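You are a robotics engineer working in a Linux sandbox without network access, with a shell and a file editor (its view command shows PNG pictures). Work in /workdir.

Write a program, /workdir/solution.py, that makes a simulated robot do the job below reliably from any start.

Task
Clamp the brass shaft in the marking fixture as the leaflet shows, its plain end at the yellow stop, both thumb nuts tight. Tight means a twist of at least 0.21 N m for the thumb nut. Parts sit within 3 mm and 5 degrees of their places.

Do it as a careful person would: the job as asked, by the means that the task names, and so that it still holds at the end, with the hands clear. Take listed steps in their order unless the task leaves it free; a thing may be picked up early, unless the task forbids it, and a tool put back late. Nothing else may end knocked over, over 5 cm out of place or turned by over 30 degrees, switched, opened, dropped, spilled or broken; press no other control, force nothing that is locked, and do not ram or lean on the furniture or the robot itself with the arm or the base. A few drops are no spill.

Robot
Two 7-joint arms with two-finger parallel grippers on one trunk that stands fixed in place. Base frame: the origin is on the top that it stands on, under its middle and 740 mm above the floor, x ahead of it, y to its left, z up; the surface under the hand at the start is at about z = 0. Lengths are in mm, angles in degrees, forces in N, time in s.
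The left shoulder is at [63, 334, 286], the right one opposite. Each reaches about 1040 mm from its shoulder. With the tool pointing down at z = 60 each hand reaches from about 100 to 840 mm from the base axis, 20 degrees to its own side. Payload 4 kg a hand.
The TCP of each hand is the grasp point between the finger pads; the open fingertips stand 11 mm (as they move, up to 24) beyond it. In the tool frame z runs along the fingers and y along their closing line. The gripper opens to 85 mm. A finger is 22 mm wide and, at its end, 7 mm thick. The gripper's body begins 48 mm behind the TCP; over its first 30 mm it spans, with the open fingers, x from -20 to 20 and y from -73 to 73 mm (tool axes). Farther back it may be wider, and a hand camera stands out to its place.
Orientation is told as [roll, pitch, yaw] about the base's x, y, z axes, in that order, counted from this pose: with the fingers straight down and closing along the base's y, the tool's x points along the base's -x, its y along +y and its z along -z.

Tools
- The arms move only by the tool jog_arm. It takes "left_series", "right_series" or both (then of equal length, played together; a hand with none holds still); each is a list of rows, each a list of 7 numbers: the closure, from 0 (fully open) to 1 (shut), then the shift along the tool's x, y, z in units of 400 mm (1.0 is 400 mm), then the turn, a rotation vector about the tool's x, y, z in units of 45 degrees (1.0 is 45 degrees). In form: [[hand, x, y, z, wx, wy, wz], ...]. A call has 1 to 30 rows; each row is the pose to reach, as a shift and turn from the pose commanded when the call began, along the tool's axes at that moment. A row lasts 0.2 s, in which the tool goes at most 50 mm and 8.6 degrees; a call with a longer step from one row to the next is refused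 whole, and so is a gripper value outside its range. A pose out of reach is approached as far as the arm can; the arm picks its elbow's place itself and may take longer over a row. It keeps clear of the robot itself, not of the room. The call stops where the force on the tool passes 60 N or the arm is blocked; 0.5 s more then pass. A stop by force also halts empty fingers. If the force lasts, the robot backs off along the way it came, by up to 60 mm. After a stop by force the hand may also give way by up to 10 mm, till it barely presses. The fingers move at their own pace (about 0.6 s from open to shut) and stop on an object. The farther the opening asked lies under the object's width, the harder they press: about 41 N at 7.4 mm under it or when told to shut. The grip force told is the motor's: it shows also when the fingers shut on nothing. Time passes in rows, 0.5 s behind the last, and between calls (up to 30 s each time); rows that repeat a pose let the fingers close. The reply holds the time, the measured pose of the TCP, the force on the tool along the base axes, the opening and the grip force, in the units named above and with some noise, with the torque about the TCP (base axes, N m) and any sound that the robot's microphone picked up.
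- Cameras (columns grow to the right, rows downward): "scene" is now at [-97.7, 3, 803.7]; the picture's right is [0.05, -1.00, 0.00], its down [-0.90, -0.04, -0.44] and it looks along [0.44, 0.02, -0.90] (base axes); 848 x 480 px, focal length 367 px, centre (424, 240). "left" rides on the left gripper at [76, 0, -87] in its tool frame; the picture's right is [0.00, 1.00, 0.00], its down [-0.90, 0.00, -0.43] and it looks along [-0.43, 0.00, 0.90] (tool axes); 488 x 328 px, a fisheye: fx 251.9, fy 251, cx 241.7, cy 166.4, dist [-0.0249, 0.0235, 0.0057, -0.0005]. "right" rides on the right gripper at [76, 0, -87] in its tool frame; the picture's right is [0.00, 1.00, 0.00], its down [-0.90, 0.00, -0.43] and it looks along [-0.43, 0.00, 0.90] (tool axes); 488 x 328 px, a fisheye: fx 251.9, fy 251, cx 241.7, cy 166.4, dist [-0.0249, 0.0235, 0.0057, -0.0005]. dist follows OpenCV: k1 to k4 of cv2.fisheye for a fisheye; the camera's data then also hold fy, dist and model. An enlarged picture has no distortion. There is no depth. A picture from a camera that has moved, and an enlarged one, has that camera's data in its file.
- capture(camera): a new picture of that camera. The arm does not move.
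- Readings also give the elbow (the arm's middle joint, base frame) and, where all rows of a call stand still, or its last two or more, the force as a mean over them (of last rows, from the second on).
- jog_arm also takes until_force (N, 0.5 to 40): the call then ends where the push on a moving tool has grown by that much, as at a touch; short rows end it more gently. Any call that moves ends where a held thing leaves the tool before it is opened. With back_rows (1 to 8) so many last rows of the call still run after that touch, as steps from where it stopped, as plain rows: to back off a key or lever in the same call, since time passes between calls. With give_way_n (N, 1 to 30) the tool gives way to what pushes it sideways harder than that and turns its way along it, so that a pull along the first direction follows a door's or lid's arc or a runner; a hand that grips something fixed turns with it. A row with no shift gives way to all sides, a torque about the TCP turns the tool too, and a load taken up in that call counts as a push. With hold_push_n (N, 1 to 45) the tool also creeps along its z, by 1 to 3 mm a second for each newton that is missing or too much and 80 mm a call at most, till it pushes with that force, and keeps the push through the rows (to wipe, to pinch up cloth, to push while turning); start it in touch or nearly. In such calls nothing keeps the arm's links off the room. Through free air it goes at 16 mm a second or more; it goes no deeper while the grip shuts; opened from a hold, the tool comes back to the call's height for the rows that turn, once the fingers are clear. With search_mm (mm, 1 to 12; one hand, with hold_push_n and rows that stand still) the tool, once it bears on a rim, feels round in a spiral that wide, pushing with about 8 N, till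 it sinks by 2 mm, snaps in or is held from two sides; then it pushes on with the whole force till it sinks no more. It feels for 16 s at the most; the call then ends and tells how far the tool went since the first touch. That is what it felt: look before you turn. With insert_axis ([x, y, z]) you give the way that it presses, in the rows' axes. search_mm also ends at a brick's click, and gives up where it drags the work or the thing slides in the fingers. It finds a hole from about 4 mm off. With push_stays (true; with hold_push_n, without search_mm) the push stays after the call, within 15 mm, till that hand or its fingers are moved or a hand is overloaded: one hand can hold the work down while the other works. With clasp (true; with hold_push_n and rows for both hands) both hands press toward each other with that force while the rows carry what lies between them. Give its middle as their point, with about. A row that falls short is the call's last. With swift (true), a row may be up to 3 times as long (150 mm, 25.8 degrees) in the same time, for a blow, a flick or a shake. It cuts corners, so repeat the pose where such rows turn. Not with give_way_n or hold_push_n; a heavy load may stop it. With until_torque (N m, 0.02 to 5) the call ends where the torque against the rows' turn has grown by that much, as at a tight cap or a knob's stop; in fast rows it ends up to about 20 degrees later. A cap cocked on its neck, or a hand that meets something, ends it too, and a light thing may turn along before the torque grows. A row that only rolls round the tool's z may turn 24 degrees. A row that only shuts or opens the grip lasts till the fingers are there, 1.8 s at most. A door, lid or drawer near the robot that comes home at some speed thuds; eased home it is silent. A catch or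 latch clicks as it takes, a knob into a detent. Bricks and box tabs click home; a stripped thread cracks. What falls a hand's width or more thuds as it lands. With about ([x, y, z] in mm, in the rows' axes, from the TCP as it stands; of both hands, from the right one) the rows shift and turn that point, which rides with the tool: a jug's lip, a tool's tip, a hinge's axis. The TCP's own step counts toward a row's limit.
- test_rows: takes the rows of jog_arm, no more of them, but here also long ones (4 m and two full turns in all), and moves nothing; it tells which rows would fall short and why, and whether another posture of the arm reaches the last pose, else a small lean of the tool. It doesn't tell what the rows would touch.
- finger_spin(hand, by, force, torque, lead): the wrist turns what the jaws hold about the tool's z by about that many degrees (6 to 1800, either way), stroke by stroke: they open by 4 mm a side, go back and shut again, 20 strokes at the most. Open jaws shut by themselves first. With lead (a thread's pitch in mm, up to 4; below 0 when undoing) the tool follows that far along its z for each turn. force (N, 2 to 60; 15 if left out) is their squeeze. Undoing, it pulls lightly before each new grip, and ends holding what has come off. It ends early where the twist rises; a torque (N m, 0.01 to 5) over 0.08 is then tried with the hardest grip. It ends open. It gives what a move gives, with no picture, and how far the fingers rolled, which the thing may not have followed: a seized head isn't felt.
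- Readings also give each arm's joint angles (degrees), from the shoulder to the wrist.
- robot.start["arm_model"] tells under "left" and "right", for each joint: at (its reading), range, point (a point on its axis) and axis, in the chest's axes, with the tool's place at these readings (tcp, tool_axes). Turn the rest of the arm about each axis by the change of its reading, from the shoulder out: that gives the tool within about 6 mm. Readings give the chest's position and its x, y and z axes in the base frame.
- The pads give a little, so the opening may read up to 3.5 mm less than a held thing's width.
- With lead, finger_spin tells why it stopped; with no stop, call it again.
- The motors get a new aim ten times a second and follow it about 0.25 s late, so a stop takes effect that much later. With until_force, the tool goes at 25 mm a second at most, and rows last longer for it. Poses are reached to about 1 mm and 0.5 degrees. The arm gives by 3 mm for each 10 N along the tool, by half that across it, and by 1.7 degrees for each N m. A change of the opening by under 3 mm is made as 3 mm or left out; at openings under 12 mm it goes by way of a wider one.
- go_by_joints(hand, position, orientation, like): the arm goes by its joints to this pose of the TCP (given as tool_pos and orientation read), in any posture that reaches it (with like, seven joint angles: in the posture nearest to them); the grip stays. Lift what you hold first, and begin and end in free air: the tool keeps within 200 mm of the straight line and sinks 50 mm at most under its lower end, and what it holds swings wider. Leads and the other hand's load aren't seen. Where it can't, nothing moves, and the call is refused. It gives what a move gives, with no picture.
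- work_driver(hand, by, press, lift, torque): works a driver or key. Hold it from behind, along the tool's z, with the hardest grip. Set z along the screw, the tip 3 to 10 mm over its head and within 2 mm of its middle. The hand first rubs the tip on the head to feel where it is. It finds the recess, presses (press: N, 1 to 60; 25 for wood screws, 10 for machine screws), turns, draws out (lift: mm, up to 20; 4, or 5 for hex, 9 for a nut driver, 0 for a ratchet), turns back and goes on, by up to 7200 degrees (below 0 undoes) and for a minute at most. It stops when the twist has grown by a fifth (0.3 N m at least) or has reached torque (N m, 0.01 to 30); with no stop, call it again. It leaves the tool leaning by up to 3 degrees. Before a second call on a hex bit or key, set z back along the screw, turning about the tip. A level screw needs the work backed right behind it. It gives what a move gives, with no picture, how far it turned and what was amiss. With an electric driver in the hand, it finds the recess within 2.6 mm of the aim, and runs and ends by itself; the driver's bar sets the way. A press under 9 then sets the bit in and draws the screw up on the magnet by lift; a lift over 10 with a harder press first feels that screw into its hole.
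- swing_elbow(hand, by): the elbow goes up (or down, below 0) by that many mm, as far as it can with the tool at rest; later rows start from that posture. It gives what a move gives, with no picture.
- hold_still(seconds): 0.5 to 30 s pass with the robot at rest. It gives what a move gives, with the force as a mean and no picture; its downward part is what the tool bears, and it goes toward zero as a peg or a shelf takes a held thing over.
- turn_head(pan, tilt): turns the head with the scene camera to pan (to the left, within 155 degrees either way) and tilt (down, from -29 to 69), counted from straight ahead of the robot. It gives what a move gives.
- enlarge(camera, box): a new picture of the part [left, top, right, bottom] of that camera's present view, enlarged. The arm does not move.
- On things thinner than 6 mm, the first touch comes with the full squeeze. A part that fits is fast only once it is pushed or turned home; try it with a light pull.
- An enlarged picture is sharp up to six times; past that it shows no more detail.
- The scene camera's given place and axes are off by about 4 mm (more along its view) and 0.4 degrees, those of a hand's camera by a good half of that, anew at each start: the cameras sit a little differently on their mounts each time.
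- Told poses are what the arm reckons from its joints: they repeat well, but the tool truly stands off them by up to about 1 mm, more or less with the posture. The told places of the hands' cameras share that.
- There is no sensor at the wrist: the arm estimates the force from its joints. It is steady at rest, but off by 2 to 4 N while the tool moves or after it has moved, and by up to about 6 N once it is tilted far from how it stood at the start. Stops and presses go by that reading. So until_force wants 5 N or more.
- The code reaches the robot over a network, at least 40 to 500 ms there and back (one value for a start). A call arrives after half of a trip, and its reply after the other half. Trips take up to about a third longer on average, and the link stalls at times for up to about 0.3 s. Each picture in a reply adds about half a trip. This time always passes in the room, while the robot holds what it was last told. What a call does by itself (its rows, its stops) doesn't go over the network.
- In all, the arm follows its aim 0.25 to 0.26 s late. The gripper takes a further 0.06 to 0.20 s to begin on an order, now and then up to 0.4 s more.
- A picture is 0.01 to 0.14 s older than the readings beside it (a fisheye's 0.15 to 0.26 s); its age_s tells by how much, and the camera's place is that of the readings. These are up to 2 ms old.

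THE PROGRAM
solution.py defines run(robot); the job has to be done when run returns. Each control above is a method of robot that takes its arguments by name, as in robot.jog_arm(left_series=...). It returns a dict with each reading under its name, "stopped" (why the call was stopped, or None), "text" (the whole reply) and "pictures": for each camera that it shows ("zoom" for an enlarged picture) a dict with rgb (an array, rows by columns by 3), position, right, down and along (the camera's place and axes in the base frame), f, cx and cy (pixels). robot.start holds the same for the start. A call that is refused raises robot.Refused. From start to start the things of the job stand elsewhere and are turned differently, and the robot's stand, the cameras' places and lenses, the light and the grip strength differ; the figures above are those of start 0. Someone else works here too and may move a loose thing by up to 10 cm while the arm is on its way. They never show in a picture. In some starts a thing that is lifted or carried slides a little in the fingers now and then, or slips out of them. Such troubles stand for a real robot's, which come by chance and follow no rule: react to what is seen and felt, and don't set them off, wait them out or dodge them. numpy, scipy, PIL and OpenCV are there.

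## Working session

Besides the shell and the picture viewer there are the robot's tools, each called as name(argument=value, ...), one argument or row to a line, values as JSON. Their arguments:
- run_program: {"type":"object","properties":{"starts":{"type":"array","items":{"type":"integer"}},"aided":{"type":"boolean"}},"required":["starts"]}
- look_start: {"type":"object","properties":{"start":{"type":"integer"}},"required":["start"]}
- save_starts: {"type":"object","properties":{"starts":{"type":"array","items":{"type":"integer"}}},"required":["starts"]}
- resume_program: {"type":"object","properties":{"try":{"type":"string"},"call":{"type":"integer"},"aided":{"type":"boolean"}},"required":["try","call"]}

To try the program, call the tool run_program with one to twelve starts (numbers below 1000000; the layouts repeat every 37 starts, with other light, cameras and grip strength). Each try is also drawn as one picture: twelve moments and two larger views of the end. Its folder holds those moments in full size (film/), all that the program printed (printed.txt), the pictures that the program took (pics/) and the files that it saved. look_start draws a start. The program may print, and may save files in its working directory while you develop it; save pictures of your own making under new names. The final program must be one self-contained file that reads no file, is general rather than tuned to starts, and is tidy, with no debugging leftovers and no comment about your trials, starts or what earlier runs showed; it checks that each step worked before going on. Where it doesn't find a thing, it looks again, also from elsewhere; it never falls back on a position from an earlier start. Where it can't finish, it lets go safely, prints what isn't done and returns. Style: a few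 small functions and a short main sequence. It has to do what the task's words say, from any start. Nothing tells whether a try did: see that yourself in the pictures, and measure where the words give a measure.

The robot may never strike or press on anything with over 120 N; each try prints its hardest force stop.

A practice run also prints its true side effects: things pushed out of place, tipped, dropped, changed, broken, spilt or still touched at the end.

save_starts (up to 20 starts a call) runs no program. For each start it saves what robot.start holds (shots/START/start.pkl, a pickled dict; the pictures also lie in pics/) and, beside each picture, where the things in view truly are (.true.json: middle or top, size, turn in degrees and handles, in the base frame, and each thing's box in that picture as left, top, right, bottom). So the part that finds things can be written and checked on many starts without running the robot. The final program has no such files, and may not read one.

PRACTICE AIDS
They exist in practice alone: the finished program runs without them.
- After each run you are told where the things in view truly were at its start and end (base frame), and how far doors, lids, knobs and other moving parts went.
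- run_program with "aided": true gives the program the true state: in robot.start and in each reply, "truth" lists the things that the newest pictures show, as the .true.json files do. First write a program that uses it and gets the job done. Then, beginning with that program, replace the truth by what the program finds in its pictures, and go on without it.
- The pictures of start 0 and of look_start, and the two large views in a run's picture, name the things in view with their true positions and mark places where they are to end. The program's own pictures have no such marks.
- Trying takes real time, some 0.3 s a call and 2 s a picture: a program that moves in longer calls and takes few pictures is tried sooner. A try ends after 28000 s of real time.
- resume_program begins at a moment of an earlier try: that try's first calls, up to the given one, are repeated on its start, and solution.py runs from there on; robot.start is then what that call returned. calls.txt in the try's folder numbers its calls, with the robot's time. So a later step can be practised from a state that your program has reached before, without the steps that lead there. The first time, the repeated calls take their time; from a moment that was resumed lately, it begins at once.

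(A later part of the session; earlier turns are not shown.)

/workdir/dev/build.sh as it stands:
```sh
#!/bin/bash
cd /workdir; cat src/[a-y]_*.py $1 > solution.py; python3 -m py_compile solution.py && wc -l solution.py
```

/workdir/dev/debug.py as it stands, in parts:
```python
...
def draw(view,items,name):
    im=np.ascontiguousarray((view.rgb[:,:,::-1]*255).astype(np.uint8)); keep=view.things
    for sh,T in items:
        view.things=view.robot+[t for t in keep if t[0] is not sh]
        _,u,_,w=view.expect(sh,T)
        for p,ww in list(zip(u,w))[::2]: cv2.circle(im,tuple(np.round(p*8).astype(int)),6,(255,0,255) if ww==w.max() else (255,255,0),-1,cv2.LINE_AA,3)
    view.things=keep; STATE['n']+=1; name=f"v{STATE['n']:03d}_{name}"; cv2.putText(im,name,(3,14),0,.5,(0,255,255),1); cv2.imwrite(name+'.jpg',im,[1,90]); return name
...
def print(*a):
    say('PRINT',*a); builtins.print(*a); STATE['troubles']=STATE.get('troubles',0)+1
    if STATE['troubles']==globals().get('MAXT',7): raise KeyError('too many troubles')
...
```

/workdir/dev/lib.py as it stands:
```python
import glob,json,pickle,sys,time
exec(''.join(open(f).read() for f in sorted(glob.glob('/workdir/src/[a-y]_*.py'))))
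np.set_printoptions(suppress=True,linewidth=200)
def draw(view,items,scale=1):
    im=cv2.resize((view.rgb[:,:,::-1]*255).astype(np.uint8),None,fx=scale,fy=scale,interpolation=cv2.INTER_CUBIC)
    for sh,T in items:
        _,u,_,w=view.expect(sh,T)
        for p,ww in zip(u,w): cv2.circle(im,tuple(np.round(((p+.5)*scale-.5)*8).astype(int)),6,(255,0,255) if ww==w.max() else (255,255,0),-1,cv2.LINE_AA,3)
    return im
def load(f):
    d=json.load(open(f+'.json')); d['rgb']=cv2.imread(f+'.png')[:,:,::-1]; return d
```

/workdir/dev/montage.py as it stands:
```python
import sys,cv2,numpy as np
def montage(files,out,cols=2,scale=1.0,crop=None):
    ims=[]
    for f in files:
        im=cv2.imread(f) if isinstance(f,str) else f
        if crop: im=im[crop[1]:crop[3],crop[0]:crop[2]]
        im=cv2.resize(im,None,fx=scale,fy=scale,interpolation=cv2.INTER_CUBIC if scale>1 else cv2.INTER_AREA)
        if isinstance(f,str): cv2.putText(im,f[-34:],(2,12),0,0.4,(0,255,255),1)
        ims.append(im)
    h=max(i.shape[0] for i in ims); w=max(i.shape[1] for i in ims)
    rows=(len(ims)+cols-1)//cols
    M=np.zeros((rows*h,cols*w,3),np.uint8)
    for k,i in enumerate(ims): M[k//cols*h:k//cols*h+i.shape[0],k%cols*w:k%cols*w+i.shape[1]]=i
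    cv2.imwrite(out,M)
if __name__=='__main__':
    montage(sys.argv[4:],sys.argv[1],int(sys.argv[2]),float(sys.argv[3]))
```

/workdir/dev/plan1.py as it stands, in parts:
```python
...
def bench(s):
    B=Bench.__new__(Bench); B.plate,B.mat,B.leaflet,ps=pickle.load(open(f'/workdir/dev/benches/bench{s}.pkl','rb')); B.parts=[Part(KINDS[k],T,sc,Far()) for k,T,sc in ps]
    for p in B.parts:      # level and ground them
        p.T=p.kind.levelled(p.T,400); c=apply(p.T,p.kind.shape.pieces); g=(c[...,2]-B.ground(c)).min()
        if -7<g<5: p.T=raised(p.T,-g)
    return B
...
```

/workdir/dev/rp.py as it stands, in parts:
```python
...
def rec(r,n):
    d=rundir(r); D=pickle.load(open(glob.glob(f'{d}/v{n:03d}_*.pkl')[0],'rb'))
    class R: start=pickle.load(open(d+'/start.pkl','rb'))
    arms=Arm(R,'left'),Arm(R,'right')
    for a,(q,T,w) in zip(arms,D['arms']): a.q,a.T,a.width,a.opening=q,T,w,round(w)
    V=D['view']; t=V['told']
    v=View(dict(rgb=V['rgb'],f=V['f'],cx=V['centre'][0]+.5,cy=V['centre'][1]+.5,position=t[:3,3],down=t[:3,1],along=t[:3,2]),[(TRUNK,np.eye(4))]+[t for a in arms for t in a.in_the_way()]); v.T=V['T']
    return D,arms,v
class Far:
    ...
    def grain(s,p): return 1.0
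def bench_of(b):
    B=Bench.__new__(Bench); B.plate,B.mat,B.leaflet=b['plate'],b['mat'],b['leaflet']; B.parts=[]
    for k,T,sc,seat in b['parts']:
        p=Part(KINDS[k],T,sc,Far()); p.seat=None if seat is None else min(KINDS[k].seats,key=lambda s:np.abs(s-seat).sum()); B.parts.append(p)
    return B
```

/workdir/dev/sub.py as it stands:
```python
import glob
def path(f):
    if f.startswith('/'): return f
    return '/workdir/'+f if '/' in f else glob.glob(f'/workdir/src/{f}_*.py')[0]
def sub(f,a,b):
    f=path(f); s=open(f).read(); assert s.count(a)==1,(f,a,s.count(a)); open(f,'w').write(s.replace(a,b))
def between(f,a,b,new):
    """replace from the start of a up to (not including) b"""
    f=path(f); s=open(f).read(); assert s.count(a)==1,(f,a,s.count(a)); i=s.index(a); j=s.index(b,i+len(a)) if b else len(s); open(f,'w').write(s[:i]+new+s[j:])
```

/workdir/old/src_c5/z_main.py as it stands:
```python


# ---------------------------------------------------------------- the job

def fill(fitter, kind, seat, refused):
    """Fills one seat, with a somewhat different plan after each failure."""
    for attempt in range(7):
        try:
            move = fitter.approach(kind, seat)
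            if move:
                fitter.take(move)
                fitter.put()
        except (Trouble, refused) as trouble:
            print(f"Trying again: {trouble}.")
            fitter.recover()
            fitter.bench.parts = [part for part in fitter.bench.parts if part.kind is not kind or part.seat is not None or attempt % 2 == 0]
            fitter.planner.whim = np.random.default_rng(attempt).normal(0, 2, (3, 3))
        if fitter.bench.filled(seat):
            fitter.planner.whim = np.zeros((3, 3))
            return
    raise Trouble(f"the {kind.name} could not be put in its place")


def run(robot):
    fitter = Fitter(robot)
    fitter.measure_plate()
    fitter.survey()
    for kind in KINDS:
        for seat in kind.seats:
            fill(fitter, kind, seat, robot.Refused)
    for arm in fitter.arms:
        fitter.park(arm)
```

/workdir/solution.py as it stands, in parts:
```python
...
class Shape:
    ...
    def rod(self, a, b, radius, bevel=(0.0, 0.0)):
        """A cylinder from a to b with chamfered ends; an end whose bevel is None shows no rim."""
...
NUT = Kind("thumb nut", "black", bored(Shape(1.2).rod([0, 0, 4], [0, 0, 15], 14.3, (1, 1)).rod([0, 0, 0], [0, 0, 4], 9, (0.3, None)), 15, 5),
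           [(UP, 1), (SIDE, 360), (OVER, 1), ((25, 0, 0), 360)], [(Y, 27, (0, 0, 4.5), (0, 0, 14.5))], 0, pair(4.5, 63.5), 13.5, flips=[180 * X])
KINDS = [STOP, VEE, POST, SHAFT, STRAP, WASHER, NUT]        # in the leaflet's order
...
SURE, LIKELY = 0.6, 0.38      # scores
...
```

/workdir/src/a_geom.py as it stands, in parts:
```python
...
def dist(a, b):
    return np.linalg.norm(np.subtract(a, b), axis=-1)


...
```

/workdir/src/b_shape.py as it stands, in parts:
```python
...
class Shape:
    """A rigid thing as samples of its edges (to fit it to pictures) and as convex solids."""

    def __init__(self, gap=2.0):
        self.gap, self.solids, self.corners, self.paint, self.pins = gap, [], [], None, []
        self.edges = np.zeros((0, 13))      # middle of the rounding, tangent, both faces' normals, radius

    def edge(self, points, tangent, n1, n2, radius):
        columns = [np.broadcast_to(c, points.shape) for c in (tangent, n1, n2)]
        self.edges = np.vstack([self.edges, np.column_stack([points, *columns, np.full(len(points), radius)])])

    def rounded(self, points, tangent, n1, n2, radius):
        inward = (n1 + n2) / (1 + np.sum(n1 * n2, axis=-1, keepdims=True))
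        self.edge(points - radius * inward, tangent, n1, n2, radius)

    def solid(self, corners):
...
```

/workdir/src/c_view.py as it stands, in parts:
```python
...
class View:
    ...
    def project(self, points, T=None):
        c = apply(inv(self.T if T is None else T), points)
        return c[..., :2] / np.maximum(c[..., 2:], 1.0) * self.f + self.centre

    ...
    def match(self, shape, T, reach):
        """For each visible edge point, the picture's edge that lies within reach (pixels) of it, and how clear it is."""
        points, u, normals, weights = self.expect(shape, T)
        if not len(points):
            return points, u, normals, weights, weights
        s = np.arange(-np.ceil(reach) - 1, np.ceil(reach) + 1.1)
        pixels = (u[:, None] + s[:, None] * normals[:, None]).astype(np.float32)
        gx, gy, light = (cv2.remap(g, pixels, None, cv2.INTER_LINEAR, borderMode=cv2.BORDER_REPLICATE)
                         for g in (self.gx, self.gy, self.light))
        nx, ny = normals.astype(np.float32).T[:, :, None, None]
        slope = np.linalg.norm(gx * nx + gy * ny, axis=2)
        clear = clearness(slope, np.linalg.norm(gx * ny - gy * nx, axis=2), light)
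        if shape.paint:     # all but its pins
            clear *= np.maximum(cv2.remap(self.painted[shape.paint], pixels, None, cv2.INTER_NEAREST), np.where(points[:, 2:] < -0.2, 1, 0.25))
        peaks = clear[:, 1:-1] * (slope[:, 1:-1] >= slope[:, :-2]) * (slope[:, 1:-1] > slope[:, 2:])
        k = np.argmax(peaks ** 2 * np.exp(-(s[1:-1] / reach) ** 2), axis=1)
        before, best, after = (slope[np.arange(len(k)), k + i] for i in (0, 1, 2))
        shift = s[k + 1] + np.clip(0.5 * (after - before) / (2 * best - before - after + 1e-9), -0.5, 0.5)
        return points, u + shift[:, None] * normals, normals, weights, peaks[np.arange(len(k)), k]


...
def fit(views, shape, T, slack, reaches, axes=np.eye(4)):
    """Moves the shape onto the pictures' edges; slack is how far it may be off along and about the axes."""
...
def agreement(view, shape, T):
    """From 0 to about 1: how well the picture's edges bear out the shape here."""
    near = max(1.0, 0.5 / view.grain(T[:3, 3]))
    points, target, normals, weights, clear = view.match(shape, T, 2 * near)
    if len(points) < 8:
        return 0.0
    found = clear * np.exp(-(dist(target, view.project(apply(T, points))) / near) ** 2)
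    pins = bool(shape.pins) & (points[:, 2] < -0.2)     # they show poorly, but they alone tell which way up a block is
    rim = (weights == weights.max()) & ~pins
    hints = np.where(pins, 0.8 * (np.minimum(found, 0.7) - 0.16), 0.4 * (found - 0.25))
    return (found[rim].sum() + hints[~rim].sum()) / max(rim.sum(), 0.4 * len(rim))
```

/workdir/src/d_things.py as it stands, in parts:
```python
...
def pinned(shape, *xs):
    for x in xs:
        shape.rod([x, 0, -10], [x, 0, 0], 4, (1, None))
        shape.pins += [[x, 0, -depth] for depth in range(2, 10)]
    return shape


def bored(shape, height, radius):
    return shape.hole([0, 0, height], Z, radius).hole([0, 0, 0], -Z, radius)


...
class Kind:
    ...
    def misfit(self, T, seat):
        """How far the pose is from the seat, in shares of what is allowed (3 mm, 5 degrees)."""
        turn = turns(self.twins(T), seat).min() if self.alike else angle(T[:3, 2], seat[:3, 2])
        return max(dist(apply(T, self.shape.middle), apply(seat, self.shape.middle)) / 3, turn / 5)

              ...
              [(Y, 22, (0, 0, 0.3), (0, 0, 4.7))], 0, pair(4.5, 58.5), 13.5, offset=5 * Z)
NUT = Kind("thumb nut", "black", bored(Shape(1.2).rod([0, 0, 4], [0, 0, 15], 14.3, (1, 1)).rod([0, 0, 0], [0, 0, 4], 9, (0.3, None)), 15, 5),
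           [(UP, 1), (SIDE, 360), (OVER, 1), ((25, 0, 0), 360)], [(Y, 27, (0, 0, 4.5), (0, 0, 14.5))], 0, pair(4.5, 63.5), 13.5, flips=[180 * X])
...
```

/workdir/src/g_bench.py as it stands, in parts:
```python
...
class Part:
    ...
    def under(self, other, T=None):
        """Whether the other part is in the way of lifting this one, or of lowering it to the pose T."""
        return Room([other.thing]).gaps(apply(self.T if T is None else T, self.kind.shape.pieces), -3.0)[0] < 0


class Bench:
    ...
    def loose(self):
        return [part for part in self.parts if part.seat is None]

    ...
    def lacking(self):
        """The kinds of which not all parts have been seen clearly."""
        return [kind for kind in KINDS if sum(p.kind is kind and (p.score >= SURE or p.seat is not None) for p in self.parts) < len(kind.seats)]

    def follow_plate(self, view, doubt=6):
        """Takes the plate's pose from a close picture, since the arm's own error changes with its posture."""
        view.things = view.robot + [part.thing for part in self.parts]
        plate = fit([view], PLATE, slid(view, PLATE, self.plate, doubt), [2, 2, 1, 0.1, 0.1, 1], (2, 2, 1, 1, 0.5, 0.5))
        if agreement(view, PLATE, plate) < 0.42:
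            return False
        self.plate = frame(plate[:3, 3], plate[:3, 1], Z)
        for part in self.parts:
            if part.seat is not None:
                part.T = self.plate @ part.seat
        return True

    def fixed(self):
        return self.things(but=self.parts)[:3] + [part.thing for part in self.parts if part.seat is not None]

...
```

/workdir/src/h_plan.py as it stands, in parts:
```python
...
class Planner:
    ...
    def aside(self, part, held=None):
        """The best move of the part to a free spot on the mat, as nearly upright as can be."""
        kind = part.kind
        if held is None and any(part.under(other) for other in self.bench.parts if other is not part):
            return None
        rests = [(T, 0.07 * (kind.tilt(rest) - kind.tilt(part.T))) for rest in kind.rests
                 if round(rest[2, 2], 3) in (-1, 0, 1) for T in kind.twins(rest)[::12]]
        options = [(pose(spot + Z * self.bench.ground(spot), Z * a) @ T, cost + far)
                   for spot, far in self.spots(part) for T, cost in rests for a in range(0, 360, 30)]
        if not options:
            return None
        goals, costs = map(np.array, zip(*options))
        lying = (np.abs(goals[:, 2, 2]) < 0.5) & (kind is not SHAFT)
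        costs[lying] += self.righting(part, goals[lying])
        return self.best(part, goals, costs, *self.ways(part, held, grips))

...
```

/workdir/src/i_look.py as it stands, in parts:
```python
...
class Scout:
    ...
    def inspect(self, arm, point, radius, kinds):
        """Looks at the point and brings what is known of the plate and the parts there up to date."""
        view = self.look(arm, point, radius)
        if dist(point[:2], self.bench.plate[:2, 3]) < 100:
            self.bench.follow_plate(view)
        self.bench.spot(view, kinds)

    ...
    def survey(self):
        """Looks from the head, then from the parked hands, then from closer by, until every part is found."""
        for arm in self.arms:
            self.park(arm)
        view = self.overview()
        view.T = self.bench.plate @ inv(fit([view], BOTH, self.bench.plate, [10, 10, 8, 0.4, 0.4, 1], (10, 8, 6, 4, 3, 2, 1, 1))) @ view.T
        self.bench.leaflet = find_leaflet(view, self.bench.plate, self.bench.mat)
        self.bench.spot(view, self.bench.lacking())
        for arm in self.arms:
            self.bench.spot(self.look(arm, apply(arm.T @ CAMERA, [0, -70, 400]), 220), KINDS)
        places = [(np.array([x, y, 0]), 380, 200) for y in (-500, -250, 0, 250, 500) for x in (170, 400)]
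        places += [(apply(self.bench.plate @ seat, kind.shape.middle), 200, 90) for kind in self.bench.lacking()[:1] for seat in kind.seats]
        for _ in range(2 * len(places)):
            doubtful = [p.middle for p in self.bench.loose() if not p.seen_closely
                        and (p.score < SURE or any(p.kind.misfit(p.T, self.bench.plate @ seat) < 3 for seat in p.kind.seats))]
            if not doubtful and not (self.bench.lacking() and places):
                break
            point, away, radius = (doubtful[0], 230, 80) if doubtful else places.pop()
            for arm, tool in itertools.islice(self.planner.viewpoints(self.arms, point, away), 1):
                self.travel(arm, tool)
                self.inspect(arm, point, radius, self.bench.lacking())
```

```bash
cd /workdir/dev; ./py - <<'E'
from rp import *
out=[]
for r,n,want in (('025_start2',68,180),('025_start2',74,180),('025_start2',75,180),('025_start2',69,0),('024_start0',70,0),('025_start9',105,0)):
    D,arms,v=rec(r,n); B=bench_of(D['after']); v.things=v.robot+B.fixed()
    t=[t for t in D['truth'] if 'nut' in t['name'] and t['tilt']==want]
    p=min([p for p in B.loose() if p.kind is NUT],key=lambda p:min(dist(p.middle,x['centre']) for x in t))
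    print(t[0])
    Ts=sorted([fit([v],NUT.shape,p.T@fl,[5,5,5,4,4,10],(5,4,3,2,1,1,.5)) for fl in NUT.flips],key=lambda T:-T[2,2])
    c=v.project(p.middle); h=int(24/v.grain(p.middle))*3; c=(c*3).astype(int)
    rgb=v.rgb; v.rgb=np.clip(rgb*2,0,1)**0.8
    def crop(im):
        im=cv2.copyMakeBorder(im,h,h,h,h,0); return cv2.resize(im[c[1]:c[1]+2*h,c[0]:c[0]+2*h],(300,300))
    out.append(np.vstack([crop(draw(v,[],3))]+[crop(draw(v,[(NUT.shape,T)],3)) for T in Ts]))
cv2.imwrite('/tmp/a.png',np.hstack(out))
E
```

```text
{'name': 'thumb nut', 'centre': [141.0, -307.0, 8.0], 'size': [28.0, 28.0, 15.0], 'yaw': -171.0, 'tilt': 180, 'foot_top_z': [0.0, 15.0]}
{'name': 'thumb nut', 'centre': [141.0, -307.0, 8.0], 'size': [28.0, 28.0, 15.0], 'yaw': -171.0, 'tilt': 180, 'foot_top_z': [0.0, 15.0]}
{'name': 'thumb nut', 'centre': [141.0, -307.0, 8.0], 'size': [28.0, 28.0, 15.0], 'yaw': -171.0, 'tilt': 180, 'foot_top_z': [0.0, 15.0]}
{'name': 'thumb nut', 'centre': [116.0, -195.0, 8.0], 'size': [28.0, 28.0, 15.0], 'yaw': 82.0, 'tilt': 0, 'foot_top_z': [0.0, 15.0]}
{'name': 'thumb nut', 'centre': [317.0, -190.0, 14.0], 'size': [28.0, 28.0, 15.0], 'yaw': 104.0, 'tilt': 0, 'foot_top_z': [6.0, 21.0]}
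{'name': 'thumb nut', 'centre': [211.0, -573.0, 8.0], 'size': [28.0, 28.0, 15.0], 'yaw': -166.0, 'tilt': 0, 'foot_top_z': [0.0, 15.0]}
```

View /tmp/a.png

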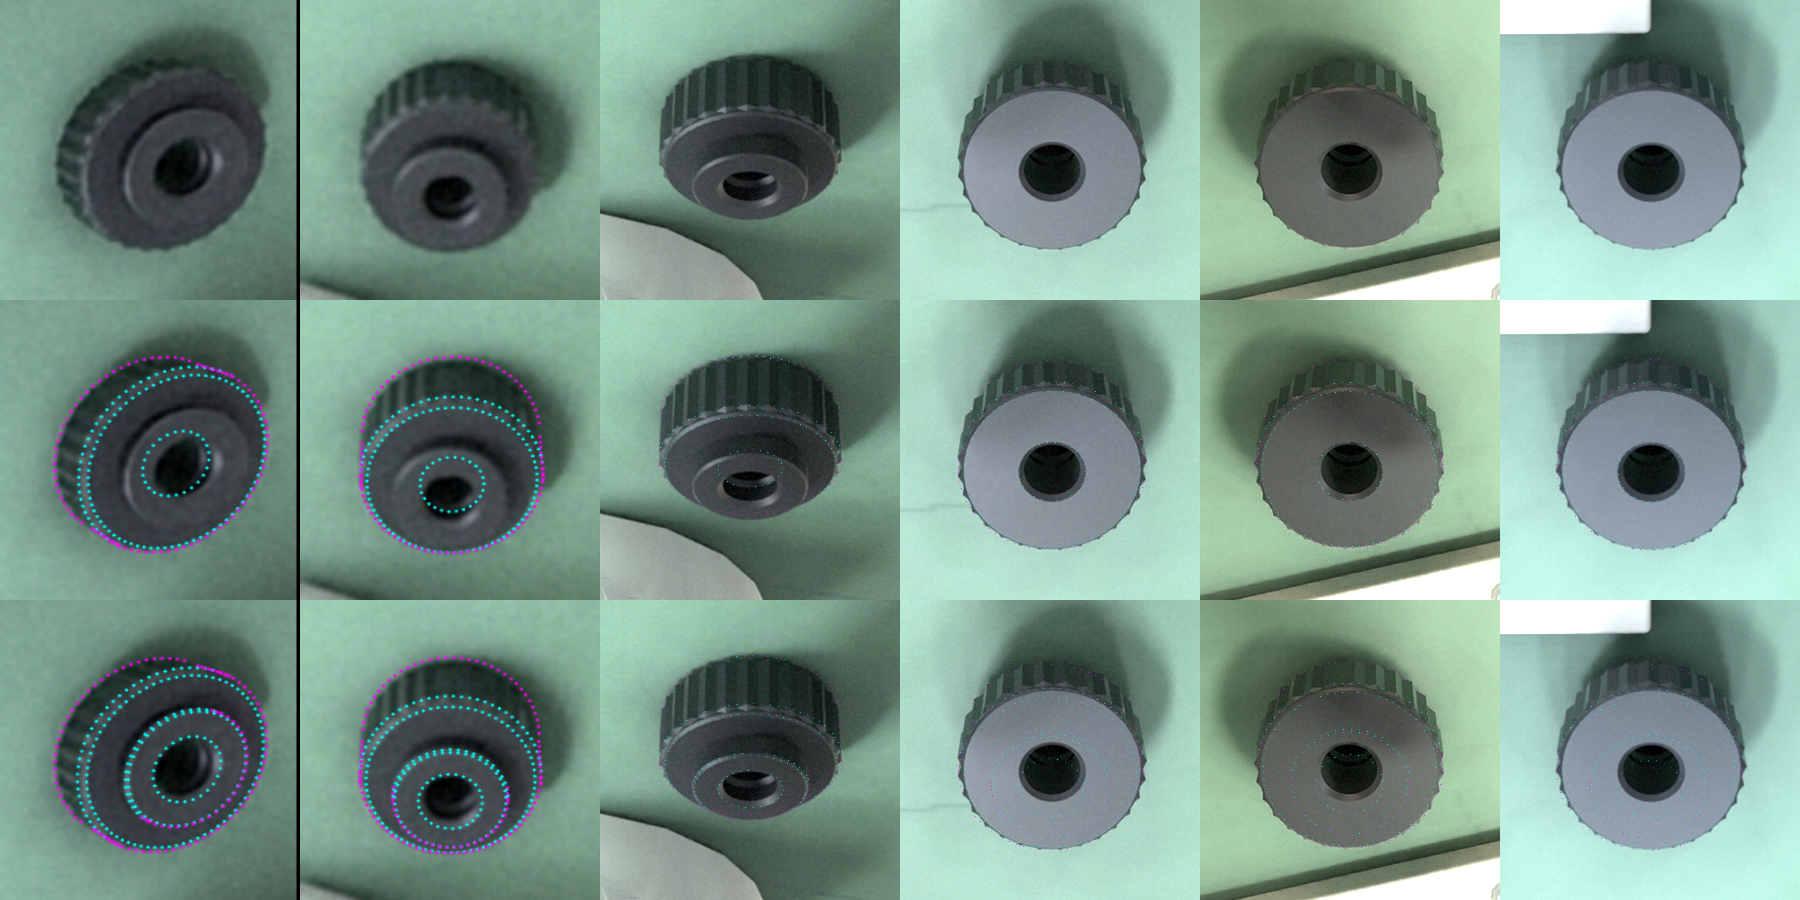

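```bash
cd /workdir; dev/py - <<'E'
from sub import *
sub('b',"""    \"\"\"A rigid thing as samples of its edges (to fit it to pictures) and as convex solids.\"\"\"

    def __init__(self, gap=2.0):
        self.gap, self.solids,""","""    \"\"\"A rigid thing as samples of its edges (to fit it to pictures) and as convex solids.

    Edges under the height foot, those of pins or a collar, show poorly, but they tell which way up it is.
    \"\"\"

    def __init__(self, gap=2.0, foot=-np.inf):
        self.gap, self.foot, self.solids,""")
sub('d',"""    for x in xs:
        shape.rod([x, 0, -10]""","""    shape.foot = -0.2
    for x in xs:
        shape.rod([x, 0, -10]""")
sub('d',"bored(Shape(1.2).rod([0, 0, 4]","bored(Shape(1.2, 3.9).rod([0, 0, 4]")
sub('c',"""    pins = bool(shape.pins) & (points[:, 2] < -0.2)     # they show poorly, but they alone tell which way up a block is
    rim = (weights == weights.max()) & ~pins
    hints = np.where(pins,""","""    foot = points[:, 2] < shape.foot
    rim = (weights == weights.max()) & ~foot
    hints = np.where(foot,""")
sub('c',"""        if shape.paint:     # all but its pins
""","""        if shape.paint:
""")
sub('c',"np.where(points[:, 2:] < -0.2, 1, 0.25)","np.where(points[:, 2:] < shape.foot, 1, 0.25)")
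E
cd dev; ./py flips.py nut 025_start2 025_start9 024_start0 | head -50; ./py - <<'E'
import json,glob
for f in glob.glob('/workdir/shots/21/pics/*scene*.true.json')[:1]:
    d=json.load(open(f)); d=d if isinstance(d,list) else d.get('things',d)
    for t in d: print(t['name'],t['centre'],t.get('tilt'),t.get('yaw'))
E
```

```text
end stop [360.0, 38.0, 26.0] 0 113.0
turned brass shaft [376.0, -333.0, 13.0] 1 -2.0
vee block [436.0, 190.0, 21.0] 0 62.0
heel post [161.0, 192.0, 9.0] 90 -86.0
clamp strap [385.0, -237.0, 8.0] 0 -21.0
thick washer [197.0, -245.0, 13.0] 27 -104.0
vee block [41.0, 127.0, 21.0] 0 77.0
heel post [73.0, 79.0, 27.0] 0 98.0
clamp strap [376.0, -132.0, 8.0] 0 -59.0
thick washer [227.0, -315.0, 9.0] 0 -88.0
thumb nut [395.0, -211.0, 23.0] 0 -165.0
thumb nut [347.0, -387.0, 8.0] 180 104.0
leaflet [531.0, -79.0, 133.0] 0 -90.0Traceback (most recent call last):
  File "/workdir/dev/flips.py", line 1, in <module>
    from rp import *
  File "/workdir/dev/rp.py", line 2, in <module>
    from lib import *
  File "/workdir/dev/lib.py", line 2, in <module>
    exec(''.join(open(f).read() for f in sorted(glob.glob('/workdir/src/[a-y]_*.py'))))
    ~~~~^^^^^^^^^^^^^^^^^^^^^^^^^^^^^^^^^^^^^^^^^^^^^^^^^^^^^^^^^^^^^^^^^^^^^^^^^^^^^^^
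  File "<string>", line 432, in <module>
  File "<string>", line 414, in plate_shape
  File "<string>", line 85, in __init__
ValueError: not enough values to unpack (expected 6, got 5)
```

```bash
cd /workdir; dev/py - <<'E'
from sub import *
sub('b',"self.paint, self.pins = gap, [],","self.paint, self.pins = gap, foot, [],")
E
cd dev; ./py flips.py nut 025_start2 025_start9 024_start0 | head -50
```

```text
t2 68 d251 true 180 | T1 b0.80 g-1 | T179 b0.72 g2
t2 68 d232 true 0 | T1 b0.76 g2 | T179 b0.50 g2
t2 69 d172 true 0 | T1 b0.90 g2 | T179 b0.58 g3
t2 74 d196 true 180 | T1 b0.76 g-2 | T180 b0.65 g1
t2 75 d152 true 180 | T179 b0.84 g1 | T1 b0.81 g-3
t9 69 d234 true 90 | T89 b0.66 g1 | T91 b0.61 g-0
t9 74 d233 true 90 | T90 b0.72 g1 | T88 b0.70 g1
t9 92 d207 true 90 | T90 b0.75 g1 | T90 b0.73 g1
t9 104 d225 true 0 | T1 b0.81 g3 | T180 b0.49 g4
t9 104 d226 true 90 | T90 b0.70 g2 | T89 b0.66 g2
t9 105 d167 true 0 | T0 b0.90 g2 | T178 b0.57 g3
t9 110 d208 true 90 | T90 b0.78 g2 | T91 b0.68 g1
t9 111 d152 true 90 | T91 b0.82 g1 | T90 b0.77 g1
t9 114 d176 true 90 | T89 b0.85 g1 | T91 b0.86 g0
t9 115 d245 true 90 | T89 b0.80 g1 | T86 b0.42 g3
t9 116 d177 true 90 | T90 b0.88 g0 | T90 b0.67 g0
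t9 117 d233 true 90 | T89 b0.73 g1 | T91 b0.72 g1
t9 118 d180 true 90 | T88 b0.88 g1 | T85 b0.48 g4
t9 119 d176 true 90 | T90 b0.90 g0 | T90 b0.68 g0
t9 120 d141 true 90 | T90 b0.68 g-1 | T91 b0.54 g-1
t9 137 d245 true 90 | T89 b0.80 g2 | T91 b0.68 g2
t9 138 d165 true 90 | T90 b0.90 g2 | T90 b0.86 g2
t9 141 d191 true 90 | T91 b0.88 g2 | T89 b0.83 g2
t9 142 d169 true 90 | T90 b0.92 g3 | T89 b0.87 g3
t9 145 d190 true 90 | T91 b0.87 g2 | T88 b0.76 g2
t9 146 d180 true 90 | T90 b0.92 g2 | T89 b0.50 g-1
t9 149 d155 true 0 | T0 b0.95 g1 | T178 b0.51 g4
t9 150 d173 true 0 | T1 b0.88 g2 | T179 b0.57 g3
t0 35 d239 true 0 | T1 b0.53 g1 | T179 b0.28 g1
t0 56 d260 true 0 | T0 b0.99 g2 | T180 b0.67 g6
t0 63 d230 true 0 | T1 b0.66 g3 | T179 b0.45 g5
t0 69 d233 true 0 | T0 b0.74 g-0 | T180 b0.51 g2
t0 70 d172 true 0 | T0 b0.77 g1 | T180 b0.54 g4
t0 75 d232 true 0 | T0 b0.76 g2 | T179 b0.51 g4
t0 76 d171 true 0 | T0 b0.89 g2 | T180 b0.62 g5
```

```bash
cd /workdir; dev/py - <<'E'
from sub import *
sub('c',"max(rim.sum(), 0.4 * len(rim))","max(rim.sum(), 0.4 * np.sum(~foot), 8)")
E
cd dev; ./py flips.py nut 025_start2 025_start9 024_start0 | head -50;  for k in stop post; do ./py flips2.py $k 025_start5 025_start3 025_start2 025_start9  2>&1 | sed -E 's/ [0-9]+:[0-9.]+\/[0-9.]+//g' | head -32; done
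```

```text
t2 68 d251 true 180 | T1 b0.80 g-1 | T179 b0.91 g2
t2 68 d232 true 0 | T1 b0.76 g2 | T179 b0.59 g2
t2 69 d172 true 0 | T1 b0.90 g2 | T179 b0.70 g3
t2 74 d196 true 180 | T1 b0.76 g-2 | T180 b0.81 g1
t2 75 d152 true 180 | T179 b1.01 g1 | T1 b0.82 g-3
t9 69 d234 true 90 | T89 b0.67 g1 | T91 b0.80 g-0
t9 74 d233 true 90 | T90 b0.91 g1 | T88 b0.72 g1
t9 92 d207 true 90 | T90 b0.79 g1 | T90 b0.93 g1
t9 104 d225 true 0 | T1 b0.81 g3 | T180 b0.58 g4
t9 104 d226 true 90 | T90 b0.91 g2 | T89 b0.71 g2
t9 105 d167 true 0 | T0 b0.90 g2 | T178 b0.68 g3
t9 110 d208 true 90 | T90 b0.82 g2 | T91 b0.86 g1
t9 111 d152 true 90 | T91 b1.04 g1 | T90 b0.77 g1
t9 114 d176 true 90 | T89 b0.85 g1 | T91 b1.03 g0
t9 115 d245 true 90 | T89 b0.84 g1 | T86 b0.45 g3
t9 116 d177 true 90 | T90 b0.88 g0 | T90 b0.82 g0
t9 117 d233 true 90 | T89 b0.79 g1 | T91 b0.94 g1
t9 118 d180 true 90 | T88 b0.93 g1 | T85 b0.51 g4
t9 119 d176 true 90 | T90 b0.90 g0 | T90 b0.84 g0
t9 120 d141 true 90 | T90 b0.68 g-1 | T91 b0.66 g-1
t9 137 d245 true 90 | T89 b0.84 g2 | T91 b0.76 g2
t9 138 d165 true 90 | T90 b1.19 g2 | T90 b0.90 g2
t9 141 d191 true 90 | T91 b1.16 g2 | T89 b0.87 g2
t9 142 d169 true 90 | T90 b1.18 g3 | T89 b0.90 g3
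t9 145 d190 true 90 | T91 b1.14 g2 | T88 b0.80 g2
t9 146 d180 true 90 | T90 b1.03 g2 | T89 b0.51 g-1
t9 149 d155 true 0 | T0 b0.99 g1 | T178 b0.61 g4
t9 150 d173 true 0 | T1 b0.88 g2 | T179 b0.69 g3
t0 35 d239 true 0 | T1 b0.55 g1 | T179 b0.30 g1
t0 56 d260 true 0 | T0 b0.99 g2 | T180 b0.83 g6
t0 63 d230 true 0 | T1 b0.66 g3 | T179 b0.54 g5
t0 69 d233 true 0 | T0 b0.74 g-0 | T180 b0.60 g2
t0 70 d172 true 0 | T0 b0.77 g1 | T180 b0.65 g4
t0 75 d232 true 0 | T0 b0.76 g2 | T179 b0.62 g4
t0 76 d171 true 0 | T0 b0.89 g2 | T180 b0.75 g5
t5 4 true 0 | T0 b0.88 | T90 b0.72 | T180 b0.68 | T90 b0.81
t5 5 true 0 | T0 b0.91 | T90 b0.77 | T180 b0.74 | T90 b0.85
t5 9 true 92 | T96 b0.79 | T88 b0.82 | T84 b0.71 | T92 b0.93
t5 10 true 92 | T96 b0.72 | T88 b0.69 | T84 b0.69 | T92 b0.84
t5 11 true 92 | T96 b0.74 | T88 b0.69 | T84 b0.74 | T92 b0.79
t5 14 true 90 | T0 b0.79 | T90 b0.75 | T180 b0.75 | T90 b1.00
t5 15 true 90 | T0 b0.77 | T90 b0.72 | T180 b0.70 | T90 b0.95
t5 16 true 90 | T1 b0.75 | T90 b0.69 | T179 b0.71 | T90 b0.91
t5 17 true 90 | T0 b0.75 | T90 b0.70 | T180 b0.69 | T90 b0.93
t5 18 true 90 | T1 b0.75 | T90 b0.69 | T179 b0.72 | T90 b0.90
t5 22 true 90 | T1 b0.78 | T91 b0.79 | T179 b0.73 | T89 b1.04
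t5 23 true 90 | T1 b0.78 | T91 b0.85 | T179 b0.74 | T89 b1.07
t3 4 true 90 | T90 b0.94 | T90 b0.72 | T92 b0.67 | T88 b0.74
t3 5 true 90 | T90 b1.01 | T91 b0.72 | T92 b0.67 | T89 b0.73
t3 8 true 0 | T0 b0.89 | T90 b0.73 | T180 b0.77 | T90 b0.72
t3 9 true 0 | T1 b0.96 | T90 b0.75 | T180 b0.78 | T90 b0.76
t2 4 true 0 | T1 b0.97 | T90 b0.77 | T179 b0.76 | T90 b0.76
t2 5 true 0 | T1 b0.96 | T90 b0.78 | T180 b0.76 | T90 b0.78
t9 5 true 0 | T1 b0.91 | T89 b0.74 | T179 b0.72 | T91 b0.76
t9 6 true 0 | T1 b0.94 | T90 b0.76 | T179 b0.74 | T90 b0.78
t5 5 true 90 | T90 b0.85 | T90 b0.68
t5 9 true 90 | T90 b0.69 | T90 b0.61
t5 15 true 0 | T0 b0.94 | T180 b0.82
t5 28 true 90 | T89 b0.58 | T90 b0.87
t5 40 true 0 | T0 b0.82 | T179 b0.69
t5 41 true 0 | T0 b0.93 | T180 b0.78
t5 49 true 90 | T90 b0.67 | T90 b0.60
t5 50 true 90 | T90 b0.77 | T90 b0.71
t3 4 true 0 | T0 b0.86 | T179 b0.79
t3 20 true 0 | T0 b0.73 | T180 b0.64
t3 26 true 0 | T0 b0.86 | T179 b0.78
t3 28 true 0 | T0 b0.89 | T179 b0.80
t3 31 true 0 | T0 b0.87 | T180 b0.82
t3 33 true 0 | T0 b0.88 | T179 b0.79
t3 34 true 0 | T0 b0.88 | T180 b0.83
t3 36 true 0 | T0 b0.89 | T180 b0.80
t3 38 true 0 | T1 b0.88 | T179 b0.77
t3 39 true 0 | T1 b0.90 | T179 b0.84
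t3 48 true 0 | T0 b0.88 | T180 b0.82
t3 77 true 0 | T0 b0.84 | T180 b0.78
t3 78 true 0 | T0 b0.87 | T180 b0.77
t2 22 true 0 | T0 b0.85 | T180 b0.70
t2 23 true 0 | T0 b0.90 | T180 b0.76
t2 27 true 0 | T2 b0.80 | T178 b0.78
t2 32 true 0 | T0 b0.92 | T180 b0.86
t2 33 true 0 | T0 b0.97 | T180 b0.80
t9 23 true 0 | T0 b0.89 | T179 b0.81
t9 24 true 0 | T0 b0.98 | T180 b0.93
t9 32 true 0 | T1 b0.77 | T179 b0.69
t9 62 true 0 | T2 b0.50 | T178 b0.51
t9 63 true 0 | T0 b0.84 | T179 b0.77
```

```bash
cd /workdir; dev/py - <<'E'
from sub import *
sub('i',"""            doubtful = [p.middle for p in self.bench.loose() if not p.seen_closely
                        and (p.score < SURE or any(p.kind.misfit(p.T, self.bench.plate @ seat) < 3 for seat in p.kind.seats))]
""","""            doubtful = [part.middle for part in self.bench.loose() if self.bench.doubts(part)]
""")
sub('i',"self.inspect(arm, point, radius, self.bench.lacking())","self.inspect(arm, point, radius, KINDS if doubtful else self.bench.lacking())")
sub('g',"""    def follow_plate(self""","""    def covered(self, part):
        return any(part.under(other) for other in self.parts if other is not part)

    def doubts(self, part):
        \"\"\"Whether the part needs a closer look: it is unclear, seems to lie under another or may be in a seat.\"\"\"
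        seated = any(part.kind.misfit(part.T, self.plate @ seat) < 3 for seat in part.kind.seats)
        return not part.seen_closely and (part.score < SURE or seated or self.covered(part))

    def follow_plate(self""")
sub('h',"if held is None and any(part.under(other) for other in self.bench.parts if other is not part):","if held is None and self.bench.covered(part):")
E
dev/build.sh "src/z_main.py dev/debug.py"
```

```text
1634 solution.py
```

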